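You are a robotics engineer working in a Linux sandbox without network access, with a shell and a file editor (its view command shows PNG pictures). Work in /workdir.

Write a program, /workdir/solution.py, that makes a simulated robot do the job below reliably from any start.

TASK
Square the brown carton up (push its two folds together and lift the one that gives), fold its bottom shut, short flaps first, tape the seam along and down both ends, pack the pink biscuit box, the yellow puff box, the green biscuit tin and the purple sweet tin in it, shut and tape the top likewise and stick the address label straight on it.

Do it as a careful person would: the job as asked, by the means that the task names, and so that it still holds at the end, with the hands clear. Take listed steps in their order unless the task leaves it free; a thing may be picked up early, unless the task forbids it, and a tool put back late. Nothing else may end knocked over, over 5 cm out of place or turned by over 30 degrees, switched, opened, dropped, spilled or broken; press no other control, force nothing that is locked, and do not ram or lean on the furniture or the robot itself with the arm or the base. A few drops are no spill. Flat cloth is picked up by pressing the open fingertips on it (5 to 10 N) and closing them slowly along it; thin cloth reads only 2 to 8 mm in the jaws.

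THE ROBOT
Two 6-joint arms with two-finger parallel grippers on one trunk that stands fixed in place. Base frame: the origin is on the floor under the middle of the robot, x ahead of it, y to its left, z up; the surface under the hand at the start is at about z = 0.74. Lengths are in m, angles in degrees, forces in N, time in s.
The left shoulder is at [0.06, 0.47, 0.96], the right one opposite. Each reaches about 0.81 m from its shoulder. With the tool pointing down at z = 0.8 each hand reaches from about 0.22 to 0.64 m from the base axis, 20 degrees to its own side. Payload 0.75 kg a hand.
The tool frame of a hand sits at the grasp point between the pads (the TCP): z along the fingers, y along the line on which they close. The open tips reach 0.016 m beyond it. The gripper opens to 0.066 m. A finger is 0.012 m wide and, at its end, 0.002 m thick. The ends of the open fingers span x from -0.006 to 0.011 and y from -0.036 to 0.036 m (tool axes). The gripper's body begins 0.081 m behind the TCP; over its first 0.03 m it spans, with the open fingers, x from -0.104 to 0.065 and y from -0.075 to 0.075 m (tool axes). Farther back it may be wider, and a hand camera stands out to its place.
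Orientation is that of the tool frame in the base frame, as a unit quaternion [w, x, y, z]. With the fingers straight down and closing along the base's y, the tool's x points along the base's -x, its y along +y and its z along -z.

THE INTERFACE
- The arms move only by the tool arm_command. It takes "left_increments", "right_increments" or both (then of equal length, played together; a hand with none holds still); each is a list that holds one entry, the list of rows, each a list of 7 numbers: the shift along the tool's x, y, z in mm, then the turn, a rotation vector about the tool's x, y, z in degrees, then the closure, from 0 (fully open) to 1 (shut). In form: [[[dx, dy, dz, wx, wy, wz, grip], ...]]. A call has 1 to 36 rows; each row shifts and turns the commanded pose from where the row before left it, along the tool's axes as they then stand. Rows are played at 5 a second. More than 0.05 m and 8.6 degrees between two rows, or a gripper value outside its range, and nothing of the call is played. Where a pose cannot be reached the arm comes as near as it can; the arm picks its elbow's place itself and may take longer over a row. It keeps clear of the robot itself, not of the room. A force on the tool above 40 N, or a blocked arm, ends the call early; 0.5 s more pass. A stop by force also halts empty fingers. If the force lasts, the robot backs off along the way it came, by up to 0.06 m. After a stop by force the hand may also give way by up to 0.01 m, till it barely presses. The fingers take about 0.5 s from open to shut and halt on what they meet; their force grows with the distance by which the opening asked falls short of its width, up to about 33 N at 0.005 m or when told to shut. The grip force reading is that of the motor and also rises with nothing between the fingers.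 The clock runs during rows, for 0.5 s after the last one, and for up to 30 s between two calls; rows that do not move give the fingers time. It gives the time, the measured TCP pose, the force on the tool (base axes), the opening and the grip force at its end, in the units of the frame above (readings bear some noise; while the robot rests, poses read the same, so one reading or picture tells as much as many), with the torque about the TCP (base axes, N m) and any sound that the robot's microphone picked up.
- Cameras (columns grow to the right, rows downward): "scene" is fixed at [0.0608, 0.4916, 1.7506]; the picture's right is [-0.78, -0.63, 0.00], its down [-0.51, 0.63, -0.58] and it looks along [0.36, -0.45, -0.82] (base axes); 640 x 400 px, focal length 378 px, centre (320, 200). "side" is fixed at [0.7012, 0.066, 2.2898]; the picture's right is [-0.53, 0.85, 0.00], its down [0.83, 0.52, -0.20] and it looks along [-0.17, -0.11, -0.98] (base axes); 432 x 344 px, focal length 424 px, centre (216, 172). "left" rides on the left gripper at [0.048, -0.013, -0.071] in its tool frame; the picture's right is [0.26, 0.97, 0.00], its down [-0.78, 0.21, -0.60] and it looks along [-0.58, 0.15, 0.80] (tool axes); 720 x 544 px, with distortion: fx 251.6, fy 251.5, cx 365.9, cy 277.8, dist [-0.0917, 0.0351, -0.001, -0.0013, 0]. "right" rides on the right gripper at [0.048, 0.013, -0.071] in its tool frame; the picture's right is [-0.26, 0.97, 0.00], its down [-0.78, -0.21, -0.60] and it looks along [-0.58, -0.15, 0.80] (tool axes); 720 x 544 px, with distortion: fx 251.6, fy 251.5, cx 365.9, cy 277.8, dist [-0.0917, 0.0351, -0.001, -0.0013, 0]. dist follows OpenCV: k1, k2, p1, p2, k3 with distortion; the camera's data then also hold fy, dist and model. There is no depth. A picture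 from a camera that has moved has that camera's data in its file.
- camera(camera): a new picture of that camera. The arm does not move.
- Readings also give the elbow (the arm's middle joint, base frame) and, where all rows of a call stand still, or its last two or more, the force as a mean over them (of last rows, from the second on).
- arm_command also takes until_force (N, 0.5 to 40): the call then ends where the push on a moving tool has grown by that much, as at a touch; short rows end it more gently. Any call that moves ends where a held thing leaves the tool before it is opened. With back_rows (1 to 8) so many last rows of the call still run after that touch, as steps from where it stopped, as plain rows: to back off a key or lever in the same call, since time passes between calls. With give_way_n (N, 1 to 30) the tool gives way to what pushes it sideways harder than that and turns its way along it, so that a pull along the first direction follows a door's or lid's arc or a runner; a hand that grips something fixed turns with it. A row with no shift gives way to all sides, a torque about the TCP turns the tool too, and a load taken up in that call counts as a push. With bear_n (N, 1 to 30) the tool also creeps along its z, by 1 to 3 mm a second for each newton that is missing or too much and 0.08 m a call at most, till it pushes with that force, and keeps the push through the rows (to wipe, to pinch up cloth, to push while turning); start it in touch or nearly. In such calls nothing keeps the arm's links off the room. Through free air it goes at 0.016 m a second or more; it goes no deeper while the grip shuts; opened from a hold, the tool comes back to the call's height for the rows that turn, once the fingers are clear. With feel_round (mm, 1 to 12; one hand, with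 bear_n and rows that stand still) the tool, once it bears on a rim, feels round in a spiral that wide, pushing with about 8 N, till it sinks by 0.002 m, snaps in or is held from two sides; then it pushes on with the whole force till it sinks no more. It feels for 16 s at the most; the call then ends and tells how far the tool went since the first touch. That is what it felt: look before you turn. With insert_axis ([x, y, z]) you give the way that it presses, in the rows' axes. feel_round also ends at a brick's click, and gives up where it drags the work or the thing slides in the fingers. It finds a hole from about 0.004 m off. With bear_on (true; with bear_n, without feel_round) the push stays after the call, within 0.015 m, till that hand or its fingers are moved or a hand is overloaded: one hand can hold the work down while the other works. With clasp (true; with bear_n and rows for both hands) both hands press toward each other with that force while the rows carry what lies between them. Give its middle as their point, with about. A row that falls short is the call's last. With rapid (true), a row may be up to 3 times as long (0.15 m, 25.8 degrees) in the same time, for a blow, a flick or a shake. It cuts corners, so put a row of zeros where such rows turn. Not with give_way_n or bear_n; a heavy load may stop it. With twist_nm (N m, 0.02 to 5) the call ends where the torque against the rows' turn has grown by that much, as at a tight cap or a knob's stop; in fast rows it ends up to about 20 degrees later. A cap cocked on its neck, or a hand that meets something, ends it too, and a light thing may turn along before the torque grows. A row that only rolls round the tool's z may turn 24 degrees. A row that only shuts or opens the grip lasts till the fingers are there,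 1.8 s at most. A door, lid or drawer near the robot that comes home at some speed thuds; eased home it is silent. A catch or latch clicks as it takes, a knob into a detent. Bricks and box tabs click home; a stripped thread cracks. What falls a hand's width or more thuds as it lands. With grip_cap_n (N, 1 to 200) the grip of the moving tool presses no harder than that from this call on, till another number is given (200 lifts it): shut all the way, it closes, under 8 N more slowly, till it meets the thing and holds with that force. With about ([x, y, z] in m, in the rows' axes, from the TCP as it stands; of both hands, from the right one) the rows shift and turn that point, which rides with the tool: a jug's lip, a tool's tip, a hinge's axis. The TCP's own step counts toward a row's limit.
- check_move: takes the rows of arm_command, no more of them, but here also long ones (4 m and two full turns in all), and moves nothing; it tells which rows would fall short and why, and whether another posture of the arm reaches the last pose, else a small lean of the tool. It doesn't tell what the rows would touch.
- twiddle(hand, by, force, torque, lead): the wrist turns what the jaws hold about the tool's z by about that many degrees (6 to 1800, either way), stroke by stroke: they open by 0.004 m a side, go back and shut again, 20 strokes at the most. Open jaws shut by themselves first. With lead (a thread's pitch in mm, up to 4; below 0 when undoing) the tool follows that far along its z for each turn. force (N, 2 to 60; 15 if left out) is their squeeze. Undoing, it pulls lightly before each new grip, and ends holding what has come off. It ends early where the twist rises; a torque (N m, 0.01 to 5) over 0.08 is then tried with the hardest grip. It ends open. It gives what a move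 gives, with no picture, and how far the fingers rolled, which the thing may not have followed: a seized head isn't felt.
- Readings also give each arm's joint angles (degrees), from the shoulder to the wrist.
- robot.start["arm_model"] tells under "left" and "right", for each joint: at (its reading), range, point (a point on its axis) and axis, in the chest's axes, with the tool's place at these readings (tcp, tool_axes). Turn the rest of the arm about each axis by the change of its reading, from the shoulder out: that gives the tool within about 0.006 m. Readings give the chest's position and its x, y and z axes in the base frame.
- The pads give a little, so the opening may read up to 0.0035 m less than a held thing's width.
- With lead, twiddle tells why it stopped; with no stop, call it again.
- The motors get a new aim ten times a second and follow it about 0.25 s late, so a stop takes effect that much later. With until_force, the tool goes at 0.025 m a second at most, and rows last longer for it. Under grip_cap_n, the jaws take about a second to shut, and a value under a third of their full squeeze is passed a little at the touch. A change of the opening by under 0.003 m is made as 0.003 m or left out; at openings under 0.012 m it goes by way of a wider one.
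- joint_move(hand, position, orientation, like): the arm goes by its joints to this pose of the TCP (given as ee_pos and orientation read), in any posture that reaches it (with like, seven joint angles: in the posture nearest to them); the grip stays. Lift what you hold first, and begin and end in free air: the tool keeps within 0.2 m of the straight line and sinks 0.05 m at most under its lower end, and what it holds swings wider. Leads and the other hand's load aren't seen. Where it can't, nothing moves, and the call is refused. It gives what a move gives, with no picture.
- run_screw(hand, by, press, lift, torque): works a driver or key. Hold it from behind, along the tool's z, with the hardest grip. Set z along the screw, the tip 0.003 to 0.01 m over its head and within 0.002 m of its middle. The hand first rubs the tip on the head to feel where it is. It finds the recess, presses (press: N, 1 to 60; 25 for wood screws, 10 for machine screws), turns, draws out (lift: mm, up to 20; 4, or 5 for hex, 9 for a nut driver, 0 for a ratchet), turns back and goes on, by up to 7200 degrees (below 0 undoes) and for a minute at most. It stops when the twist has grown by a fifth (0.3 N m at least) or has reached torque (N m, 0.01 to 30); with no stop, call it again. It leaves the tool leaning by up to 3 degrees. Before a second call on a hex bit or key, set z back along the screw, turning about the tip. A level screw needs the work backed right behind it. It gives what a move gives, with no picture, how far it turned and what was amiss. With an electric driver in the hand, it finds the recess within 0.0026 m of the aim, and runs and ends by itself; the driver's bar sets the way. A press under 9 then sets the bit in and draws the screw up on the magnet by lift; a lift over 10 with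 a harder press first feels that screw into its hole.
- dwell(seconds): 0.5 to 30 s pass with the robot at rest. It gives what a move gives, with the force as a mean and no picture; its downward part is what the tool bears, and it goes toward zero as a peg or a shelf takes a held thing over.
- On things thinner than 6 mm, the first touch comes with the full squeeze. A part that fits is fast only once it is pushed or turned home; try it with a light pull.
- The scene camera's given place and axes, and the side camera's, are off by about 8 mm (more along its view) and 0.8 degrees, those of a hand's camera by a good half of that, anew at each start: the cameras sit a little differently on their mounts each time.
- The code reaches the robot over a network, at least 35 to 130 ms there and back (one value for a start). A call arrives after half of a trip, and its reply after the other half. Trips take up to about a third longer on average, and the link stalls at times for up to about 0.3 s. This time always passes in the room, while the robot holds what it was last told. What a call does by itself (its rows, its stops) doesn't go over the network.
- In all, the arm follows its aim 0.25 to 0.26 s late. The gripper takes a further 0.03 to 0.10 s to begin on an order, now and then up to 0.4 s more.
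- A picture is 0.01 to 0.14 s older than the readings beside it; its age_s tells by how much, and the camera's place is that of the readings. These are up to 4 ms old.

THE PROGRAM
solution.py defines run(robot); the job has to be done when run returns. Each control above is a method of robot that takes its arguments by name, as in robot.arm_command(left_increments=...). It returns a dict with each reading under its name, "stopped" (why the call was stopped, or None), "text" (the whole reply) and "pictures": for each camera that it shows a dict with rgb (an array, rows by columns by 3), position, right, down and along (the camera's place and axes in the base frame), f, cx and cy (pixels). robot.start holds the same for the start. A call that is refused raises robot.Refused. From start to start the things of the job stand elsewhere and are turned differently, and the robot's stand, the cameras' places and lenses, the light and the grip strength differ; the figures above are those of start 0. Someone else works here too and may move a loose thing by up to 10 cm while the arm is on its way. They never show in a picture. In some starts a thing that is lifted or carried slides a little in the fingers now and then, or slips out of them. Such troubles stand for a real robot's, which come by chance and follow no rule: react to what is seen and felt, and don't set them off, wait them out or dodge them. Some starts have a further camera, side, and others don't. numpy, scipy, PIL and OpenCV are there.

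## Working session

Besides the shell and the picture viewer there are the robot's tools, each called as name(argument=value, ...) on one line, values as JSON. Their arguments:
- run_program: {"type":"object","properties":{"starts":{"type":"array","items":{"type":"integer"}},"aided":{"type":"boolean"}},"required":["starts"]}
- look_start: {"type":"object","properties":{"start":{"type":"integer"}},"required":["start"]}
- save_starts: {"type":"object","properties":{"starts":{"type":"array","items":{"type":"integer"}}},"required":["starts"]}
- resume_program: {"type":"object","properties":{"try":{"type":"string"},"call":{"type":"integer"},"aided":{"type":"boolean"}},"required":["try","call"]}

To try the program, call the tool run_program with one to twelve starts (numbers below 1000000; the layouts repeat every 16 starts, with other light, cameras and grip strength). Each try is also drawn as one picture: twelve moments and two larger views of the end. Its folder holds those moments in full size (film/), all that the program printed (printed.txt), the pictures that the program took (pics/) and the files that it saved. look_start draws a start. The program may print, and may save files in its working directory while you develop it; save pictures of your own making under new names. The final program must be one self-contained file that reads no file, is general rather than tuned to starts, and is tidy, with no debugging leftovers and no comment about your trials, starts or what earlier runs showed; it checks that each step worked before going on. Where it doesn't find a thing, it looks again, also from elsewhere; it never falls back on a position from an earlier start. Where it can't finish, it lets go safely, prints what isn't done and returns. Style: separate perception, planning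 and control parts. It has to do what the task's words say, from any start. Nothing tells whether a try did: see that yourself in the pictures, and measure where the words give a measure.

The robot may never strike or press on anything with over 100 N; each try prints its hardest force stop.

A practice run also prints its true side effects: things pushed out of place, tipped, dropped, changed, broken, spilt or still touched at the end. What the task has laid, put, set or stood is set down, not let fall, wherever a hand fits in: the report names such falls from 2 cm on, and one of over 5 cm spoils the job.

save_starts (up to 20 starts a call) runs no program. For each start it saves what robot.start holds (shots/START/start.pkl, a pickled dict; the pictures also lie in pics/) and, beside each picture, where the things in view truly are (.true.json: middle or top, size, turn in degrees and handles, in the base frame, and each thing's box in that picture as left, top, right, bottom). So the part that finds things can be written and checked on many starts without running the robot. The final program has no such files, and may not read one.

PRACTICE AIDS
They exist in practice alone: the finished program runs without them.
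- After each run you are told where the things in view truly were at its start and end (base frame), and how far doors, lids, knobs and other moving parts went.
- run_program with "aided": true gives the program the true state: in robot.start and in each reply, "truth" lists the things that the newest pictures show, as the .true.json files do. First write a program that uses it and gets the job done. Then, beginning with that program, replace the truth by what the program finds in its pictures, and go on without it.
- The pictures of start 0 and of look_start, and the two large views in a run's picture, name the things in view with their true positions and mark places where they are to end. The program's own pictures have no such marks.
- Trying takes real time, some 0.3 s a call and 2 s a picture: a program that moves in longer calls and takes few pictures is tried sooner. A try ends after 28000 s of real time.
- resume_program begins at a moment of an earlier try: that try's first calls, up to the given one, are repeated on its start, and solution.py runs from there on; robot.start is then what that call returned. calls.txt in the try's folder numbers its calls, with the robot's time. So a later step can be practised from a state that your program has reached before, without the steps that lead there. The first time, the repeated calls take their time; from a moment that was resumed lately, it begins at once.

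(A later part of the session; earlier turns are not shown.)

View /workdir/v/a.png

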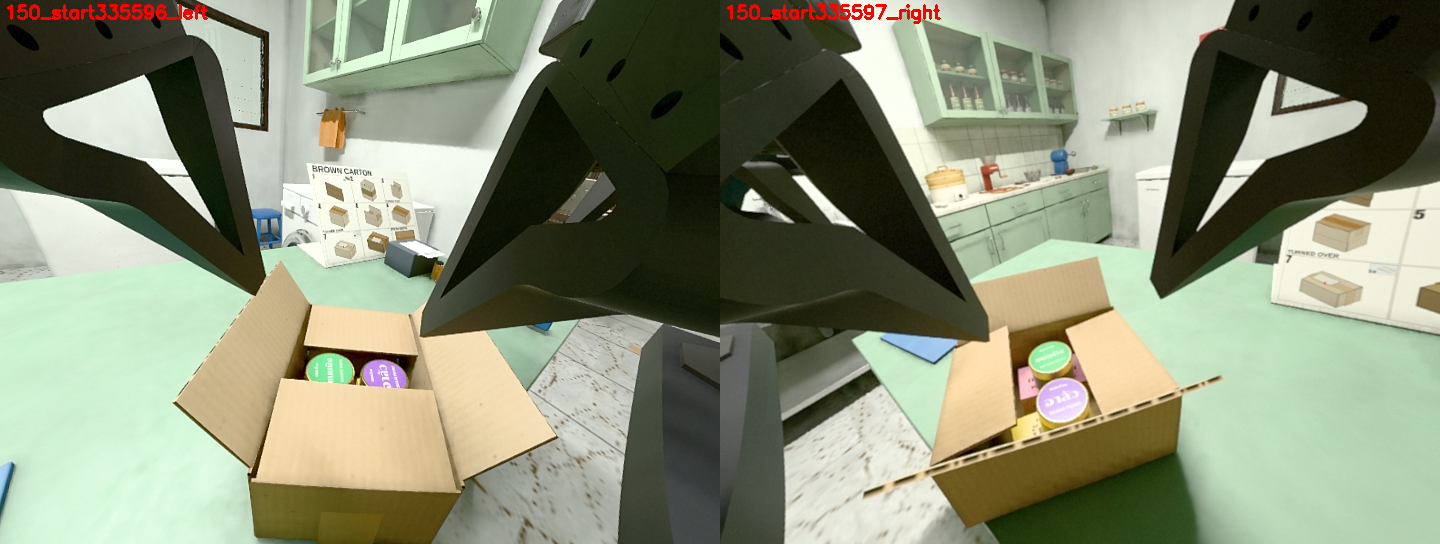

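```bash
cd /workdir/dev; python3 - <<'E'
import cv2,glob,numpy as np
ims=[]
for d,ns in (('150_start335',['596_left','597_right']),('150_start334',['492_left','493_right']),('150_start335',['622_left','623_right'])):
    for n in ns:
        im=cv2.imread(f'/workdir/runs/{d}/pics/'+n+'.png')[::-1,::-1][200:544,100:620]; im=np.uint8(255*(im/max(120,np.percentile(im,99.5))).clip(0,1)**0.7); cv2.putText(im,d+' '+n,(4,18),0,0.6,(0,0,255),2); ims.append(im)
cv2.imwrite('/workdir/v/a.png',np.vstack([np.hstack(ims[i:i+2]) for i in (0,2,4)]))
E
for f in /workdir/runs/1[0-4]*/log.txt; do grep -B2 '> fold_long_flaps' $f | grep upright | cut -c1-220 | sed "s/^ */$(echo $f | cut -c15-26) /"; done | tail -30
```

```text
111_start129 carton [456, 457] ('upright', [0.406, -0.038], [48, -2, -33, -31, 94, 97]) (292, 8, 100) 0.4s | mid [ 0.397 -0.036  0.79 ] yaw 48.0 tilt 90 bbf=90 btf=-34 bw=93 fbf~90 ftf=-32 lbf=90 ltf=94 lw=87 rbf~90 rtf=96 rw=87 
111_start130 carton [399, 400] ('upright', [0.405, -0.04], [49, -1, -33, -31, 93, 95]) (273, 1, 100) 0.4s | mid [ 0.406 -0.038  0.79 ] yaw 49.0 tilt 90 bbf=90 btf=-33 bw=93 fbf~90 ftf=-31 lbf=90 ltf=94 lw=87 rbf~90 rtf=94 rw=87 
111_start132 carton [427, 428] ('upright', [0.408, -0.036], [50, -1, -35, -33, 93, 95]) (270, 3, 100) 0.4s | mid [ 0.41  -0.037  0.79 ] yaw 49.0 tilt 90 bbf=90 btf=-34 bw=92 fbf~90 ftf=-33 lbf=90 ltf=94 lw=88 rbf~90 rtf=95 rw=88 
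111_start133 carton [416, 417] ('upright', [0.408, -0.039], [49, -2, -30, -31, 93, 96]) (247, 7, 100) 0.4s | mid [ 0.407 -0.035  0.79 ] yaw 49.0 tilt 90 bbf=90 btf=-31 bw=92 fbf~90 ftf=-33 lbf=90 ltf=96 lw=88 rbf~90 rtf=95 rw=88 
111_start135 carton [425, 426] ('upright', [0.404, -0.04], [49, -2, -33, -32, 93, 96]) (326, 0, 100) 0.4s | mid [ 0.399 -0.038  0.79 ] yaw 49.0 tilt 90 bbf=90 btf=-34 bw=93 fbf~90 ftf=-32 lbf=90 ltf=96 lw=87 rbf~90 rtf=98 rw=87 
111_start137 carton [434, 435] ('upright', [0.405, -0.038], [48, -2, -35, -31, 94, 97]) (320, 17, 100) 0.5s | mid [ 0.399 -0.038  0.79 ] yaw 48.0 tilt 90 bbf=90 btf=-35 bw=93 fbf~90 ftf=-31 lbf=90 ltf=95 lw=87 rbf~90 rtf=94 rw=87
111_start140 carton [443, 444] ('upright', [0.406, -0.039], [49, -1, -35, -34, 94, 96]) (268, 28, 100) 0.4s | mid [ 0.408 -0.037  0.79 ] yaw 49.0 tilt 90 bbf=90 btf=-35 bw=93 fbf~90 ftf=-33 lbf=90 ltf=97 lw=87 rbf~90 rtf=97 rw=87
111_start141 carton [414, 415] ('upright', [0.404, -0.039], [49, -2, -31, -23, 94, 96]) (305, 4, 100) 0.3s | mid [ 0.402 -0.037  0.79 ] yaw 49.0 tilt 90 bbf=90 btf=-32 bw=93 fbf~90 ftf=-25 lbf=90 ltf=95 lw=87 rbf~90 rtf=98 rw=87 
123_start208 carton [416, 417] ('upright', [0.406, -0.041], [50, -3, -33, -34, 93, 98]) (330, 5, 100) 0.5s | 
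123_start209 carton [422, 423] ('upright', [0.407, -0.037], [49, -1, -36, -31, 93, 97]) (284, 4, 100) 0.4s | 
123_start210 carton [475, 476] ('upright', [0.405, -0.042], [50, -1, -34, -33, 93, 95]) (269, 10, 100) 0.5s | 
123_start211 carton [437, 438] ('upright', [0.408, -0.036], [49, -1, -35, -33, 94, 97]) (310, 3, 100) 0.4s | 
123_start212 carton [416, 417] ('upright', [0.406, -0.037], [48, -2, -35, -33, 93, 95]) (282, 2, 100) 0.5s | 
123_start213 carton [449, 450] ('upright', [0.407, -0.037], [50, -2, -33, -28, 93, 95]) (264, 16, 100) 0.5s | 
123_start214 carton [450, 451] ('upright', [0.408, -0.036], [49, -1, -33, -31, 93, 96]) (308, 3, 100) 0.4s | 
123_start215 carton [413, 414] ('upright', [0.407, -0.036], [48, -1, -34, -29, 93, 95]) (302, 15, 100) 0.5s | 
123_start216 carton [449, 450] ('upright', [0.407, -0.035], [47, -2, -33, -30, 92, 97]) (281, 6, 100) 0.5s | 
123_start220 carton [423, 424] ('upright', [0.409, -0.039], [49, -1, -33, -34, 93, 95]) (273, 15, 100) 0.5s | 
127_start217 carton [413, 414] ('upright', [0.406, -0.038], [48, -2, -34, -33, 95, 96]) (311, 16, 100) 0.4s | 
127_start218 carton [439, 440] ('upright', [0.403, -0.041], [49, -1, -33, -32, 93, 96]) (280, 6, 100) 0.4s | 
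127_start219 carton [421, 422] ('upright', [0.407, -0.039], [49, -1, -31, -32, 93, 96]) (268, 0, 100) 0.4s | 
127_start221 carton [419, 420] ('upright', [0.408, -0.035], [50, -2, -33, -28, 92, 96]) (304, 11, 100) 0.4s | 
127_start222 carton [412, 413] ('upright', [0.408, -0.039], [50, -2, -35, -32, 95, 96]) (269, 12, 100) 0.3s | 
127_start223 carton [414, 415] ('upright', [0.409, -0.037], [49, -1, -34, -33, 95, 96]) (273, 1, 100) 0.3s | 
127_start226 carton [411, 412] ('upright', [0.404, -0.041], [49, 0, -33, -32, 93, 95]) (258, 8, 100) 0.4s | 
127_start230 carton [425, 426] ('upright', [0.406, -0.039], [50, -1, -35, -31, 93, 96]) (290, 3, 100) 0.3s | 
127_start236 carton [429, 430] ('upright', [0.407, -0.04], [49, -2, -35, -34, 93, 96]) (303, 4, 100) 0.4s | 
148_start325 carton [521, 522] ('upright', [0.405, -0.04], [49, -2, -34, -30, 92, 96]) (272, 4, 100) 0.5s | mid [ 0.404 -0.038  0.79 ] yaw 49.0 tilt 90 bbf=90 btf=-34 bw=93 fbf~90 ftf=-32 lbf=90 ltf=97 lw=87 rbf~90 rtf=98 rw=87 
148_start327 carton [460, 461] ('upright', [0.407, -0.036], [49, -2, -32, -31, 93, 96]) (318, 2, 100) 0.5s | mid [ 0.401 -0.034  0.79 ] yaw 49.0 tilt 90 bbf=90 btf=-32 bw=93 fbf=90 ftf=-32 lbf=90 ltf=94 lw=87 rbf~90 rtf=95 rw=87 
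148_start328 carton [591, 592] ('upright', [0.406, -0.037], [51, -2, -35, -30, 93, 97]) (289, 6, 100) 0.5s | mid [ 0.397 -0.04   0.79 ] yaw 50.0 tilt 90 bbf=90 btf=-34 bw=93 fbf=90 ftf=-31 lbf=90 ltf=96 lw=87 rbf~90 rtf=95 rw=87 sed: -e expression #1, char 20: unknown option to 's'
sed: -e expression #1, char 18: unknown option to 's'
sed: -e expression #1, char 18: unknown option to 's'
sed: -e expression #1, char 18: unknown option to 's'
sed: -e expression #1, char 18: unknown option to 's'
sed: -e expression #1, char 20: unknown option to 's'
sed: -e expression #1, char 20: unknown option to 's'
sed: -e expression #1, char 20: unknown option to 's'
sed: -e expression #1, char 20: unknown option to 's'
sed: -e expression #1, char 20: unknown option to 's'
sed: -e expression #1, char 20: unknown option to 's'
sed: -e expression #1, char 20: unknown option to 's'
sed: -e expression #1, char 20: unknown option to 's'
sed: -e expression #1, char 20: unknown option to 's'
sed: -e expression #1, char 20: unknown option to 's'
sed: -e expression #1, char 20: unknown option to 's'
sed: -e expression #1, char 20: unknown option to 's'
```

View /workdir/v/a.png

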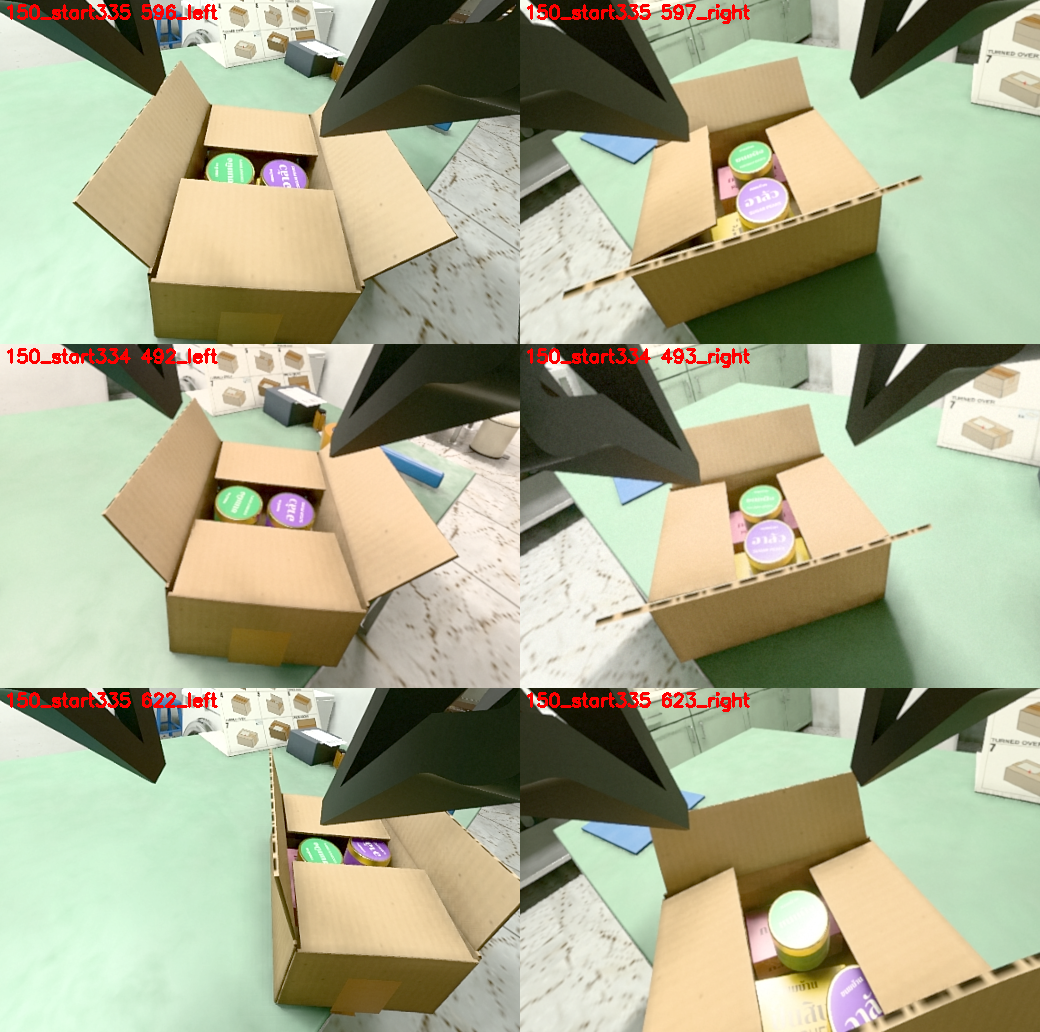

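```bash
cd /workdir/dev; sed -n 226,422p b_zplan.py
```

```text
def beside_seam(up):
    return touch((0.058, 0.055, up), aim_tool((-0.55, -0.35, -0.76), -X))


def with_roller(along, up, pitch, lean=0):
    """The hand's pose for a place of the gun's roller over the seam; a lean about the seam raises the wrist."""
    return pose((0, along, up), rot_y(lean) @ rot_z(90) @ rot_y(pitch)) @ inv(ROLLER) @ GUN_GRASP


def on_end_wall(hand, height, rise, roll, swing=0.0, off=0.0):
    """Shut fingertips on an end wall, the hand rising from them at an angle and rolled about the wall's normal."""
    s = SIDE[hand]
    R = rot_z(swing) @ rot_x(s * rise) @ rot_y(roll) @ tool(-90 * s, 90)
    return touch((0, s * (END_WALL + off + 0.002), height), R, FINGERTIP)


def laying_label(along, up, turn=(0, 0, 0)):
    return touch((LABEL_LANE, along, up), rot_vec(turn) @ tool(90, 62, 90), FINGERTIP)


def on_label(along, up):
    return touch((LABEL_LANE, along, up), tool(-90, 35), (0.008, 0, 0.017))


# In the frames of the other things:

def pinching_label(along, up, tilt=55):
    return touch((along, 0, up), tool(0, tilt, 90), FINGERTIP)


def gripping_goods(name):
    return touch((0, 0, -0.016), tool(0, 12 * (name != TINS[1])), FINGERTIP)


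def place_in_carton(name):
    """Where a thing's top is to end, in the frame Carton.rim: boxes side by side, and a tin on each."""
    side = 1 if name in (BOXES[0], TINS[0]) else -1
    if name in BOXES:
        return pose((side * 0.032, 0, INNER_FLOOR + BOX_SIZE[2] + 0.006), rot_y(-11 * side) @ rot_z(-90))
    return pose((side * 0.032, 0, INNER_FLOOR + BOX_SIZE[2] + TIN_SIZE[2] + 0.005), rot_x(-5))


def goods_grasp(name, thing, rim):
    """The grasp of a box or tin that lies flat. In the carton it leans off the nearer long wall."""
    turn = wrap(heading(thing[:3, 0]) + 70, 180) - 70 if name in BOXES else 0
    lean = -11 * np.clip((inv(rim) @ thing)[0, 3] / 0.032, -1, 1) * (name in BOXES and is_in_carton(thing, rim))
    return pose(thing[:3, 3], rot_vec(rim[:3, 1] * lean) @ rot_z(turn)) @ gripping_goods(name)


def on_top_of(name, thing, left, up):
    """Fingertips on a box or tin, with the hand leaning away from the carton's left end."""
    solid, = goods_shape(name, thing)
    return touch(np.r_[solid[:, :2].mean(axis=0), solid[:, 2].max()] + (0, left, up), tool(-90, 38), (0.008, 0, 0.017))


def is_in_carton(thing, rim, half_length=HALF_LENGTH):
    return bool(np.all(np.abs((inv(rim) @ thing)[:2, 3]) < (HALF_WIDTH, half_length)))


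def carrying(grasp, over_carton):
    """The left hand's way from a grasp toward the carton: low over the other goods, and up before the flaps."""
    before_flaps = blend(grasp, over_carton, max(0, 1 - 0.19 / np.linalg.norm((over_carton - grasp)[:2, 3])))
    before_flaps[2, 3] = over_carton[2, 3]
    return [within_reach("left", T) for T in (raised(grasp, 0.055), before_flaps)]


def gun_raising(lying):
    """Hand poses that stand the gun up while its nose stays on the table."""
    nose = at(lying, GUN_NOSE)
    upright = pose(nose, rot_z(heading(lying[:3, 0]) / 2 + 145) @ rot_y(-30)) @ inv(ROLLER)
    poses = []
    for t in np.linspace(0.1, 1, 13):
        R = blend(lying, upright, t)[:3, :3]
        poses.append(touch(nose + Z * 0.013 * np.sqrt(max(0, 1 - R[2, 2] ** 2)), R, GUN_NOSE) @ GUN_GRASP)
    return poses


def gun_grasp(gun, offsets):
    """The grasp of the lying gun's handle, leant as little as the wrist allows, and a pose above it."""
    for lean in range(6, 14):
        grasp = gun @ pose(GUN_GRASP[:3, 3], rot_x(lean) @ GUN_GRASP[:3, :3])
        if any(room_in_joints(flipped, offsets) > 3 for flipped in postures("right", grasp)[1:]):
            break
    return grasp, gun @ pose(GUN_GRASP[:3, 3], rot_x(lean + 6) @ GUN_GRASP[:3, :3]) @ pose(-0.13 * Z)


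def obstacles_among(things):
    here = np.eye(4)
    solids = {GUN: zip(gun_shape(here), (False, True)), LABEL: [([(-0.057, -0.06, -0.075), (0.086, 0.06, 0)], False)],
              **{name: [(*goods_shape(name, here), name in TINS)] for name in GOODS}}
    return [Obstacle(place, *solid) for name, place in things.items() for solid in solids[name]]


def room_at(place, hand_poses, things):
    """How far half-shut hands, posed in a frame, keep from the things on the table."""
    outer_faces = (HAND_OUTLINE[:, 2] > -0.065) & (np.abs(HAND_OUTLINE[:, 1]) > 0.03)
    half_shut = HAND_OUTLINE - 0.022 * np.outer(outer_faces * np.sign(HAND_OUTLINE[:, 1]), Y)
    points = np.vstack([at(place @ T, half_shut) for T in hand_poses])
    return min(obstacle.distance(points) for obstacle in obstacles_among(things))


def roomiest(places, hand_poses, things):
    """The first place at which the hands have room enough, or else the best."""
    return max(places, key=lambda place: min(0.016, room_at(place, hand_poses, things)))


# Ways of a thing that has fallen, each a list of its frames:

def grips_on(name, thing):
    """Hand poses in a thing's frame: across toppled goods; on the gun's handle, or on its roll while on edge."""
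    if name in GOODS:
        down = -thing[2, :3]
        point = -size_of(name)[2] / 2 * Z - (np.abs(down) @ size_of(name) / 2 - 0.018) * down
        return [touch(point, aim_tool(down, np.cross(down, z)), FINGERTIP) for z in (Z, -Z)]
    if is_on_edge(thing):
        downs = [unit(-np.sign(thing[2, 1]) * Y - plumb * thing[2, :3]) for plumb in (0.7, 0)]
        return [touch(GUN_HUB - 0.026 * down, aim_tool(down, x), FINGERTIP) for down in downs for x in (X, -X)]
    past_plate = 0 if lies_properly(thing) else 0.03
    return [pose(GUN_GRASP[:3, 3] - past_plate * X, tool(0, 180 * (thing[2, 2] < 0), roll)) for roll in (180, 0)]


def freest_first(name, ways, obstacles):
    """The ways, sorted by how well the thing and the hand on it keep clear of obstacles."""
    start = ways[0][0]
    own = [at(inv(start), np.vstack(gun_shape(start))), GUN_NOSE * (1, 1, 0)] if name == GUN else box_shape(np.eye(4))
    outline = np.vstack([*own, *(at(grip, HAND_OUTLINE) for grip in grips_on(name, start))])

    def crowding(way):
        points = np.array([at(frame, outline) for frame in way])
        gaps = np.min([obstacle.distance(points) for obstacle in (PLATFORM, BRINK, *obstacles)], axis=0)
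        return np.sum(np.maximum(0.015 - gaps, 0))

    return sorted(ways, key=crowding)


def gun_sliding(gun, end):
    """Ways along the table to an end, straight or bowed, turning early or late."""
    return [[shifted(pose(blend(gun, end, t)[:3, 3], blend(gun, end, t ** delay)[:3, :3]),
                     np.array((x, y, 0)) * sind(180 * t)) for t in np.linspace(0, 1, 13)]
            for x in (0, -0.04, 0.04) for y in (0, -0.04, 0.04) for delay in (1, 0.5, 2)]


def gun_dragging(gun, end, obstacles):
    """The gun's freest way to an end, and then ever shorter parts of it. If it leans, the grip takes half the lean."""
    gun = about(at(gun, GUN_GRASP[:3, 3]), rot_vec(32 * np.cross(gun[:3, 2], end[:3, 2]))) @ gun
    way = freest_first(GUN, gun_sliding(gun, end), obstacles)[0]
    return [way[:count] for count in range(len(way), 2, -2)]


def gun_rolling(overturned):
    """The overturned gun's way up onto the rim of its roll."""
    rim = at(overturned, (0.035, 0.065, 0.027))
    return [[about(rim, rot_vec(overturned[:3, 0] * angle)) @ overturned for angle in np.linspace(0, 84, 8)]]


def gun_righting(gun, home, obstacles):
    """Ways that carry the gun, as it stands on edge, to a free place near home and lean it far toward its side."""
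    ways, hub = [], at(gun, GUN_HUB)
    for yaw in sorted(range(-180, 180, 30), key=abs):
        for place in ((home[0, 3] + x, y, 0) for x in (0.02, -0.02) for y in (-0.41, -0.36, -0.46)):
            upright = pose(place, rot_z(yaw - heading(gun[:3, 0]))) @ pose(-hub * (1, 1, 0)) @ gun
            foot, axis = at(upright, GUN_HUB - 0.026 * Z) - 0.055 * Z, np.cross(upright[:3, 2], Z)
            ways.append([gun, *(raised(blend(gun, upright, t), 0.012) for t in np.linspace(0, 1, 7)),
                         *(raised(about(foot, rot_vec(axis * a)) @ upright, 0.006) for a in (20, 40, 55, 80, 90))])
    return [way[:-2] for way in freest_first(GUN, ways, obstacles)]


def goods_righting(name, thing, home, obstacles):
    """Ways that carry a toppled box or tin to its home and lean it there toward its bottom."""
    ways, height, half = [], size_of(name)[2], np.abs(thing[2, :3]) @ size_of(name) / 2
    foot = -height * Z - half * thing[2, :3]
    for yaw in sorted(range(-180, 180, 30), key=abs):
        turned = rot_z(yaw) @ thing[:3, :3]
        edge = home[:3, 3] + half * turned[:, 2] + (0.003 - height) * Z
        level, leant = (touch(edge, rot_vec(np.cross(turned[:, 2], Z) * a) @ turned, foot) for a in (0, 52))
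        lifted = [blend(thing, level, t) for t in np.linspace(0, 1, 5)] + [blend(level, leant, 0.5), leant]
        ways.append([thing, *(raised(frame, 0.055) for frame in lifted), leant])
    return freest_first(name, ways, obstacles)


def crowding_by(carton, grasp):
    """By how much the hand comes nearer to the carton than it should."""
    return max(0.0, 0.01 - carton.distance(at(grasp, HAND_OUTLINE)))


def leading(name, ways, arm, carton):
    """The end of the first way that the hand can lead a thing along, and the hand's poses before and on that way."""
    for way in ways:
        for grip in sorted(grips_on(name, way[0]), key=lambda grip: crowding_by(carton, way[0] @ grip)):
            poses = [within_reach(arm.hand, frame @ grip, pivot=0) for frame in way]
            before = [within_reach(arm.hand, raised(poses[0] @ pose(-0.055 * Z), up)) for up in (0.045, 0)]
            with suppress(Trouble):
                posture_for(arm.hand, before + poses, arm.aim, arm.offsets)
                return way[-1], before, poses
    raise Trouble(f"the {name} lies out of reach")
```

```bash
cd /workdir/dev; cat /workdir/runs/147_start320/printed.txt; echo; cat /workdir/runs/147_start327/printed.txt; for s in 320 327; do ls /workdir/runs/147_start$s/pics/*.png | sed 's/.*\///; s/.png//' | awk -F_ '$1>250' | tr '\n' ' '; echo; done; for f in /workdir/runs/1[0-4]*/log.txt; do grep -B2 '> fold_long_flaps' $f | grep 'carton \[' | grep -v None | sed -E 's/.*\], \[([^]]*)\]\).*/\1/' | awk -F, '{print ($5<$6)?$5:$6}'; done | sort -n | uniq -c | tr '\n' ';'
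```

```text
Trouble in trying to tape the bottom: stopped in row 6 (right hand): the held thing left the tool; the commanded pose is now the measured one
Trouble in trying to tape the bottom: the fingers do not pass round the tape gun
Trouble in trying to tape the bottom: the tape does not cover the seam and both ends
The carton is packed, taped and labelled.

Trouble in trying to tape the top: the tape does not cover the seam and both ends
Trouble in trying to tape the top: the roller is not on top of the carton
Trouble in trying to tape the top: the fingers do not pass round the tape gun
Trouble in trying to tape the top: the fingers do not pass round the tape gun
Not done: tape the top; stick the label on; take the hands away
261_left 262_right 273_left 274_right 277_left 278_right 284_right 288_right 292_right 315_right 318_right 321_right 324_right 328_right 331_right 334_right 337_right 340_right 344_right 347_right 350_right 376_right 388_right 399_right 402_right 405_right 420_right 431_right 434_left 435_right 449_left 450_right 456_right 459_right 463_right 511_right 514_left 517_right 520_left 523_right 526_left 529_right 542_left 543_right 546_left 549_right 552_left 555_right 558_left 561_right 567_right 570_right 574_right 619_right 623_left 626_right 629_left 630_right 642_left 643_right 657_left 658_right 668_left 669_right 672_left 673_right 677_left 681_left 693_left 694_right 698_left 702_left 713_left 714_right 718_left 722_left 734_left 735_right 739_left 743_left 754_left 755_right 773_left 774_right 784_left 785_right 788_left 789_right 795_right 798_right 802_right 847_right 850_left 853_right 856_left 857_right 860_right 863_right 875_left 877_left 897_left 898_right 901_left 
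260_left 261_right 264_left 265_right 271_right 274_right 279_right 326_right 329_left 333_right 336_left 337_right 349_left 350_right 365_left 366_right 376_left 377_right 380_left 381_right 385_left 390_left 401_left 402_right 406_left 411_left 422_left 423_right 427_left 432_left 443_left 444_right 448_left 453_left 464_left 465_right 481_left 482_right 492_left 493_right 496_left 497_right 504_right 507_right 511_right 556_right 560_left 563_right 566_left 569_right 572_left 575_right 587_left 588_right 591_left 594_right 597_left 600_right 604_left 607_right 613_right 616_right 620_right 651_right 654_right 657_right 661_right 671_right 703_right 706_right 709_right 713_right 716_right 719_right 722_right 
      2  91;      8  92;     33  93;     40  94;     36  95;      6  96;
```

```bash
cd /workdir/dev; python3 - <<'E'
import cv2,glob,numpy as np
ims=[]
for d,ns in (('147_start320','284 315 324 337 350 376 388 399 420 431'),('147_start327','613 651 657 661 671 703 706 709 713 722')):
    for n in ns.split():
        im=cv2.imread(f'/workdir/runs/{d}/pics/{n}_right.png')[::-1,::-1][100:544,110:610]; im=np.uint8(255*(im/max(120,np.percentile(im,99.5))).clip(0,1)**0.7); im=cv2.resize(im,(320,284),interpolation=cv2.INTER_AREA); cv2.putText(im,d[-3:]+' '+n,(4,18),0,0.6,(0,0,255),2); ims.append(im)
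cv2.imwrite('/workdir/v/a.png',np.vstack([np.hstack(ims[i:i+5]) for i in range(0,20,5)]))
E
```

```text
(no output)
```

View /workdir/v/a.png

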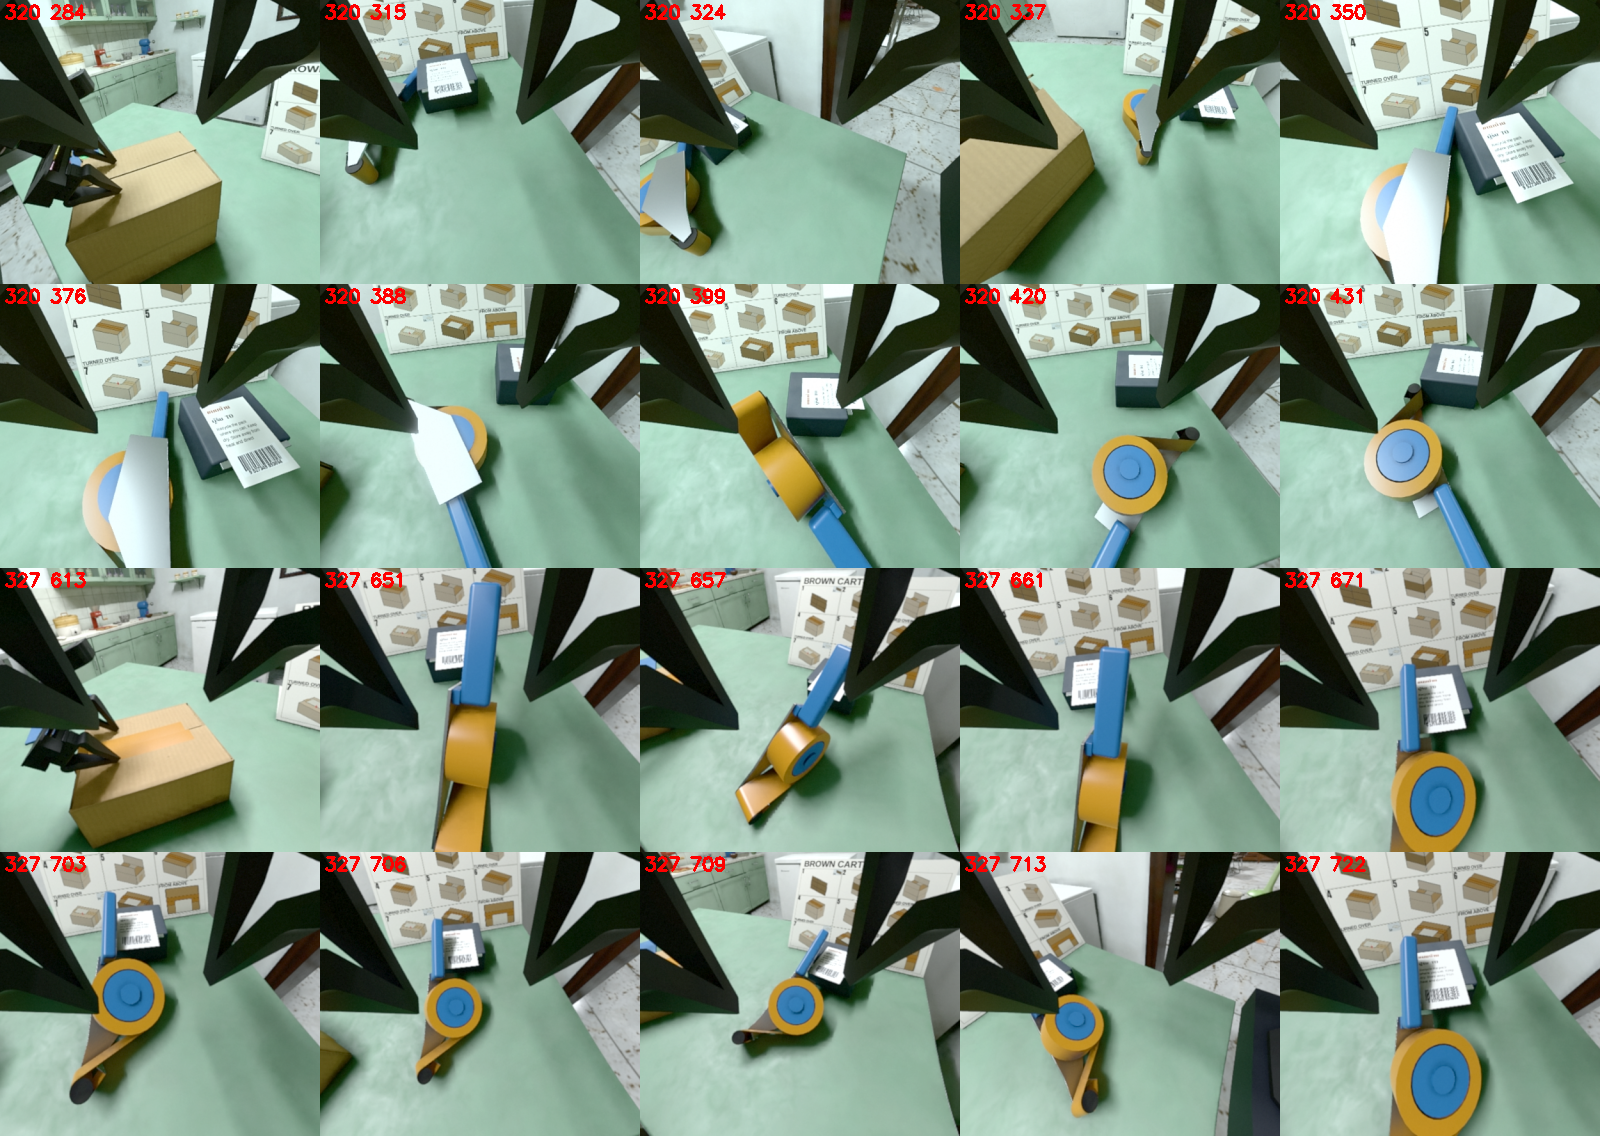

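```bash
cd /workdir/dev; ls /workdir/runs/127_start226/state_*.pkl | sed 's/.*_//' | tr '\n' ' '; grep -E '^==|> fold' /workdir/runs/127_start226/log.txt | tail -14; sed -n 1,36p d_job.py; sed -n 98,128p b_zplan.py; sed -n 203,209p b_zplan.py; grep -n "def within_reach" -A16 *.py | grep -v final_ | head -24; grep -n "def gun_shape" -A14 b_vision.py; grep -n "def lies_properly" -A12 b_*.py; grep -n "GUN_HUB =\|GUN_HUB,.*=\|GUN_NOSE =" b_*.py; sed -n 175,262p c_control.py
```

```text
000.pkl 102.pkl 116.pkl 120.pkl 148.pkl 174.pkl 185.pkl 206.pkl 217.pkl 227.pkl 239.pkl 268.pkl 274.pkl 277.pkl 283.pkl 287.pkl 300.pkl 314.pkl 325.pkl 345.pkl 360.pkl 375.pkl 390.pkl 412.pkl 423.pkl 433.pkl 445.pkl 474.pkl 480.pkl 483.pkl 489.pkl 493.pkl 502.pkl 511.pkl 531.pkl 534.pkl end.pkl == 7 set the carton straight
== 8 turn it over
== 9 open its flaps wide
== 10 pack the pink biscuit box
== 11 pack the yellow puff box
== 12 pack the green biscuit tin
== 13 pack the purple sweet tin
== 14 fold the short flaps of the top
  > fold_short_flaps  call 390 t=633
== 15 fold the long flaps of the top
  > fold_long_flaps  call 412 t=667
== 16 tape the top
== 17 stick the label on
== 18 take the hands away


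# ======================================================================
# The job
# ======================================================================

CALIBRATION_POSTURES = {
    "left": [(51, 18, 100, 58, 60, 28), (56, 36, 79, 50, 43, 38), (50, 44, 59, 43, 90, 53),
             (54, 30, 77, 10, 99, -20), (58, 45, 48, -39, 99, -61), (47, 34, 71, -32, 67, -86),
             (45, 27, 87, -29, 30, -117), (53, 50, 51, -9, 34, -160), (67, 29, 94, -55, 67, -29),
             (40, 46, 55, -164, -39, 21), (50, 44, 59, -137, -90, -127), (57, 52, 49, 138, -58, 46),
             (53, 40, 74, 144, -23, 55), (61, 31, 78, 129, -70, 90), (51, 42, 55, 154, -95, 117),
             (41, 48, 60, 42, 33, 164)],
    "right": [(38, 14, 107, 40, 76, -4), (44, 46, 63, 35, 104, 2), (66, 25, 94, -41, 88, -25),
              (52, 49, 51, -38, 92, -84), (64, 48, 58, -45, 48, -155), (36, 35, 74, -14, 35, -150),
              (43, 18, 102, -59, 30, -84), (51, 34, 82, -124, -47, -102), (57, 40, 60, -153, -90, -110),
              (37, 35, 76, -164, -24, 6), (66, 31, 85, 159, -21, -6), (50, 43, 55, 148, -49, 30),
              (42, 39, 65, 161, -93, 102), (62, 20, 101, 124, -66, 119), (55, 28, 97, 65, 35, 36),
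              (54, 38, 75, 11, 29, 164)]}
SURVEY = ((0.43, 0.37, 0, 5), (0.33, 0.37, 0, 0), (0.5, 0.33, -40, 25),        # x, y, azimuth, tilt
          (0.4, 0.2, -20, 0), (0.34, 0.38, -60, 15), (0.45, 0.52, 20, 5), (0.6, 0.4, 0, 25))
CLOSE_LOOKS = ((0, 5, 0.25), (0, 0, 0.34), (40, 15, 0.33), (-40, 15, 0.33))     # azimuth, tilt, distance
SQUEEZES = ((0.02, 15), (0.017, 17), (0.023, 17))       # opening of the right fingers, force
LANES = (0.0, -0.007, 0.007)                            # how far beside the seam the roller aims
TAPING_PLACE = flat_pose(0.40, -0.038, 51)              # aslant, to spare the right shoulder at the far end
HANDLE_WIDTHS, ROLL_WIDTHS, GOODS_HEIGHTS = (0.019, 0.034), (0.043, 0.064), (0.031, 0.042)
GENTLE, FIRM = 9, 200                                   # limits of the grip force
BOTH_OPEN = dict.fromkeys(SIDE, OPEN)
BOTH_POINTED = dict.fromkeys(SIDE, closure(0.002))


def require(condition, otherwise):
    if not condition:
        raise Trouble(otherwise)




# ======================================================================
# Planning: hand poses for the work
# ======================================================================

END_WALL, INNER_FLOOR = HALF_LENGTH + CARD, 0.005 - 2 * HALF_HEIGHT
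STOP_OPENING = 0.005
ROLLER_RADIUS, OPENING_PER_TWIST = 0.011, 0.0003
ROLLER = pose((0.140, -0.051, -0.003), np.c_[(-cosd(55), -sind(55), 0), (0, 0, 1), (cosd(145), sind(145), 0)])
GUN_GRASP = pose((-0.040, -0.018, 0.001), tool(0, 0, 180))
GUN_DROOP = pose((-0.001, 0, 0), rot_z(-1.3))       # makes up for how the gun hangs in the fingers along a seam
GUN_NOSE, GUN_HUB = np.array((0.14, -0.051, -0.029)), np.array((0.035, 0.01, 0.002))
GUN_LOAD = (0.42, at(inv(GUN_GRASP), (0.02, 0, 0)))
GUN_OUTLINE = np.vstack([block(inv(GUN_GRASP), (0.03, 0.03, 0.056), ROLLER[:3, 3]),
                         *(solid[::3] for solid in gun_shape(inv(GUN_GRASP)))])
LABEL_OUTLINE = block(np.eye(4), (0.09, 0.035, 0.105), (0.0025, 0, 0.068))
LABEL_LANE = -0.028


def touch(point, R, contact=(0, 0, 0.017)):
    """The tool pose that has a point of the hand at a point."""
    return pose(np.asarray(point, float) - R @ contact, R)


def aim_tool(z, x):
    y = unit(np.cross(z, x))
    return np.c_[np.cross(y, unit(z)), y, unit(z)]


def raised(T, height):
def over_short_wall(hand, inward, up):
    """Fingers open along the seam, the inner one at a place counted from the short flap's hinge."""
    s, R = SIDE[hand], tool(0, 15)
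    inner = (0.0025, -s * (FULL_OPENING / 2 + 0.001), 0.017)
    return touch((0.022, s * (HALF_LENGTH - inward), up - SHORT_DROP), R, inner)


b_zplan.py:132:def within_reach(hand, T, reach=0.578, pivot=TIP):
b_zplan.py-133-    """The pose leant toward the shoulder as far as the arm needs, about the fingertips or a point behind them."""
b_zplan.py-134-    tip = at(T, (0, 0, pivot))
b_zplan.py-135-    axis = unit(np.cross(-T[:3, 2], shoulder(hand) - tip))
b_zplan.py-136-    for lean in np.arange(0, 60, 0.5):
b_zplan.py-137-        leant = about(tip, rot_vec(axis * lean)) @ T
b_zplan.py-138-        if np.linalg.norm(at(leant, (0, 0, -HAND_LENGTH)) - shoulder(hand)) < reach:
b_zplan.py-139-            break
b_zplan.py-140-    return leant
b_zplan.py-141-
b_zplan.py-142-
b_zplan.py-143-def viewpoint(hand, target, azimuth, tilt, distance):
b_zplan.py-144-    """A pose from which the hand's camera sees a target past the fingers, leant further where the reach asks it."""
b_zplan.py-145-    R, eye = tool(azimuth, tilt), camera_mount(hand)[:3, 3]
b_zplan.py-146-    T = pose(np.asarray(target) - R @ (eye + distance * unit((-0.17, 0, 1))), R)
b_zplan.py-147-    axis = unit(np.cross(-T[:3, 2], shoulder(hand) - target))
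b_zplan.py-148-    for lean in range(0, 60, 2):
--
--
--
184:def gun_shape(T):
185-    """The handle and the roll; the nose, the tape to it and the side plate count only once the gun has fallen."""
186-    solids = [block(T, (0.149, 0.0215, 0.026), (-0.079, -0.0175, 0)),
187-              drum(T, (0.11, 0.11, 0.047), (0.035, 0.01, 0.002))]
188-    if not lies_properly(T):
189-        plate = ((-0.041, 0.022), (-0.041, -0.031), (0.133, -0.052), (0.138, -0.043), (0.064, 0.022))
190-        solids += [block(T, (0.025, 0.025, 0.05), (0.137, -0.048, 0)),
191-                   block(T @ pose((0.109, -0.011, 0.002), rot_z(-43)), (0.07, 0.002, 0.047)),
192-                   at(T, np.array([(x, y, z) for x, y in plate for z in (-0.029, -0.026)]))]
193-    return solids
194-
195-
196-def lies_properly(T):
197-    return T[2, 2] >= 0.98
198-
b_vision.py:196:def lies_properly(T):
b_vision.py-197-    return T[2, 2] >= 0.98
b_vision.py-198-
b_vision.py-199-
b_vision.py-200-def is_leaning(T):
b_vision.py-201-    return 0.5 <= abs(T[2, 2]) < 0.98
b_vision.py-202-
b_vision.py-203-
b_vision.py-204-def is_on_edge(T):
b_vision.py-205-    return abs(T[2, 2]) < 0.5
b_vision.py-206-
b_vision.py-207-
b_vision.py-208-class Carton:
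b_zplan.py:110:GUN_NOSE, GUN_HUB = np.array((0.14, -0.051, -0.029)), np.array((0.035, 0.01, 0.002))
            stopped, done = self.send({hand: s[:size] for hand, s in steps.items()}, options)
            if stopped and (SLIPPED not in stopped or self.drop_loads(stopped)):
                raise Trouble(stopped)
            steps = {hand: s[done:] for hand, s in steps.items()}

    def drop_loads(self, stopped):
        """Note which loads have slipped out. There may be none: a flap that folds away is reported the same way."""
        emptied = [arm for arm in self.arms.values() if len(arm.held) and f"{arm.hand} hand" in stopped]
        for arm in emptied:
            arm.held, arm.load = NOTHING, NO_LOAD
        return emptied

    def split_long_rows(self, steps):
        before = {hand: (arm.aim, arm.lean, arm.command, arm.grip) for hand, arm in self.arms.items()}
        result = {hand: [] for hand in steps}
        for row in zip(*steps.values()):
            pairs = {hand: (before[hand], step) for hand, step in zip(steps, row)}
            parts = int(max(rows_needed(a[2], b[2], 1.0) for a, b in pairs.values()) / 1.17) + 1
            for hand, (a, b) in pairs.items():
                for t in np.arange(1, parts + 1) / parts:
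                    result[hand].append((a[0] + (b[0] - a[0]) * t, b[1], blend(a[2], b[2], t), b[3]))
                before[hand] = b
        return result

    def send(self, steps, options):
        rows = {}
        for hand, part in steps.items():
            commands = [self.arms[hand].command] + [step[2] for step in part]
            rows[hand + "_increments"] = [[row_between(A, step[2], step[3]) for A, step in zip(commands, part)]]
        reply = self.note(self.robot.arm_command(**rows, **options))
        stopped = reply["stopped"] or (FELL_SHORT if FELL_SHORT in reply["text"] else None)
        row = re.search(r"row (\d+)", stopped or "")
        done = int(np.clip(int(row[1]), 1, len(part))) if row else len(part)
        for hand, arm in self.arms.items():
            if hand in steps:
                arm.aim, arm.lean, arm.command, arm.grip = steps[hand][done - 1]
            if reply["stopped"] or stopped and hand in steps:
                arm.follow_stop(stopped)
        return stopped, done

    def move(self, speed, grips=None, **waypoints):
        """Straight tool moves through waypoints; with both hands the waypoints are passed together."""
        waypoints = {hand: [w] if isinstance(w, np.ndarray) else list(w) for hand, w in waypoints.items()}
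        last = {hand: self.arms[hand].goal for hand in waypoints}
        legs = [{hand: w[min(i, len(w) - 1)] for hand, w in waypoints.items()}
                for i in range(max(len(w) for w in waypoints.values()))]
        ends = [last] + legs
        lengths = [max(1e-6, *(rows_needed(a[h], b[h], speed) for h in a)) for a, b in zip(ends, legs)]
        lengths = [np.ceil(n) if n > 1.5 else n for n in lengths]
        marks = np.r_[0, np.cumsum(lengths)]
        poses = {hand: [] for hand in waypoints}
        for s in np.linspace(0, marks[-1], max(1, int(np.ceil(marks[-1] - 1e-3))) + 1)[1:]:
            i = min(len(legs) - 1, int(np.searchsorted(marks, s) - 1))
            for hand in poses:
                poses[hand].append(blend(ends[i][hand], legs[i][hand], (s - marks[i]) / lengths[i]))
        paths = {hand: self.arms[hand].joints_along(p) for hand, p in poses.items()}
        self.play(paths, grips)

    def swing(self, grips=None, **routes):
        """Free moves through joint waypoints."""
        paths = {hand: joint_rows(hand, [self.arms[hand].aim, *route]) for hand, route in routes.items()}
        self.play(paths, grips)

    def travel(self, grips=None, **targets):
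        """Go round all obstacles to joint angles, or to the first of some poses that are to be passed next."""
        for attempts_left in (2, 1, 0):
            try:
                return self.follow_routes(grips, targets)
            except Trouble as trouble:
                if str(trouble) != FELL_SHORT or not attempts_left:
                    raise

    def follow_routes(self, grips, targets):
        self.resync(*targets)
        now = {hand: arm.aim for hand, arm in self.arms.items()}
        routes = {}
        for hand, target in targets.items():
            arm, other = self.arms[hand], self.other(hand)
            end = posture_for(hand, target, arm.aim, arm.offsets) if isinstance(target, list) else target
            obstacles = [*self.obstacles.values(), Obstacle(forward(other.hand, now[other.hand]), other.outline)]
            routes[hand] = find_route(hand, arm.outline, arm.aim, end, obstacles)
            now[hand] = end
        if len(routes) == 2 and pass_freely({hand: [self.arms[hand].aim, *route] for hand, route in routes.items()}):
            return self.swing(grips, **routes)
        for hand, route in routes.items():
            self.swing(grips, **{hand: route})

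    def approach(self, speed, grips=None, **ways):
```

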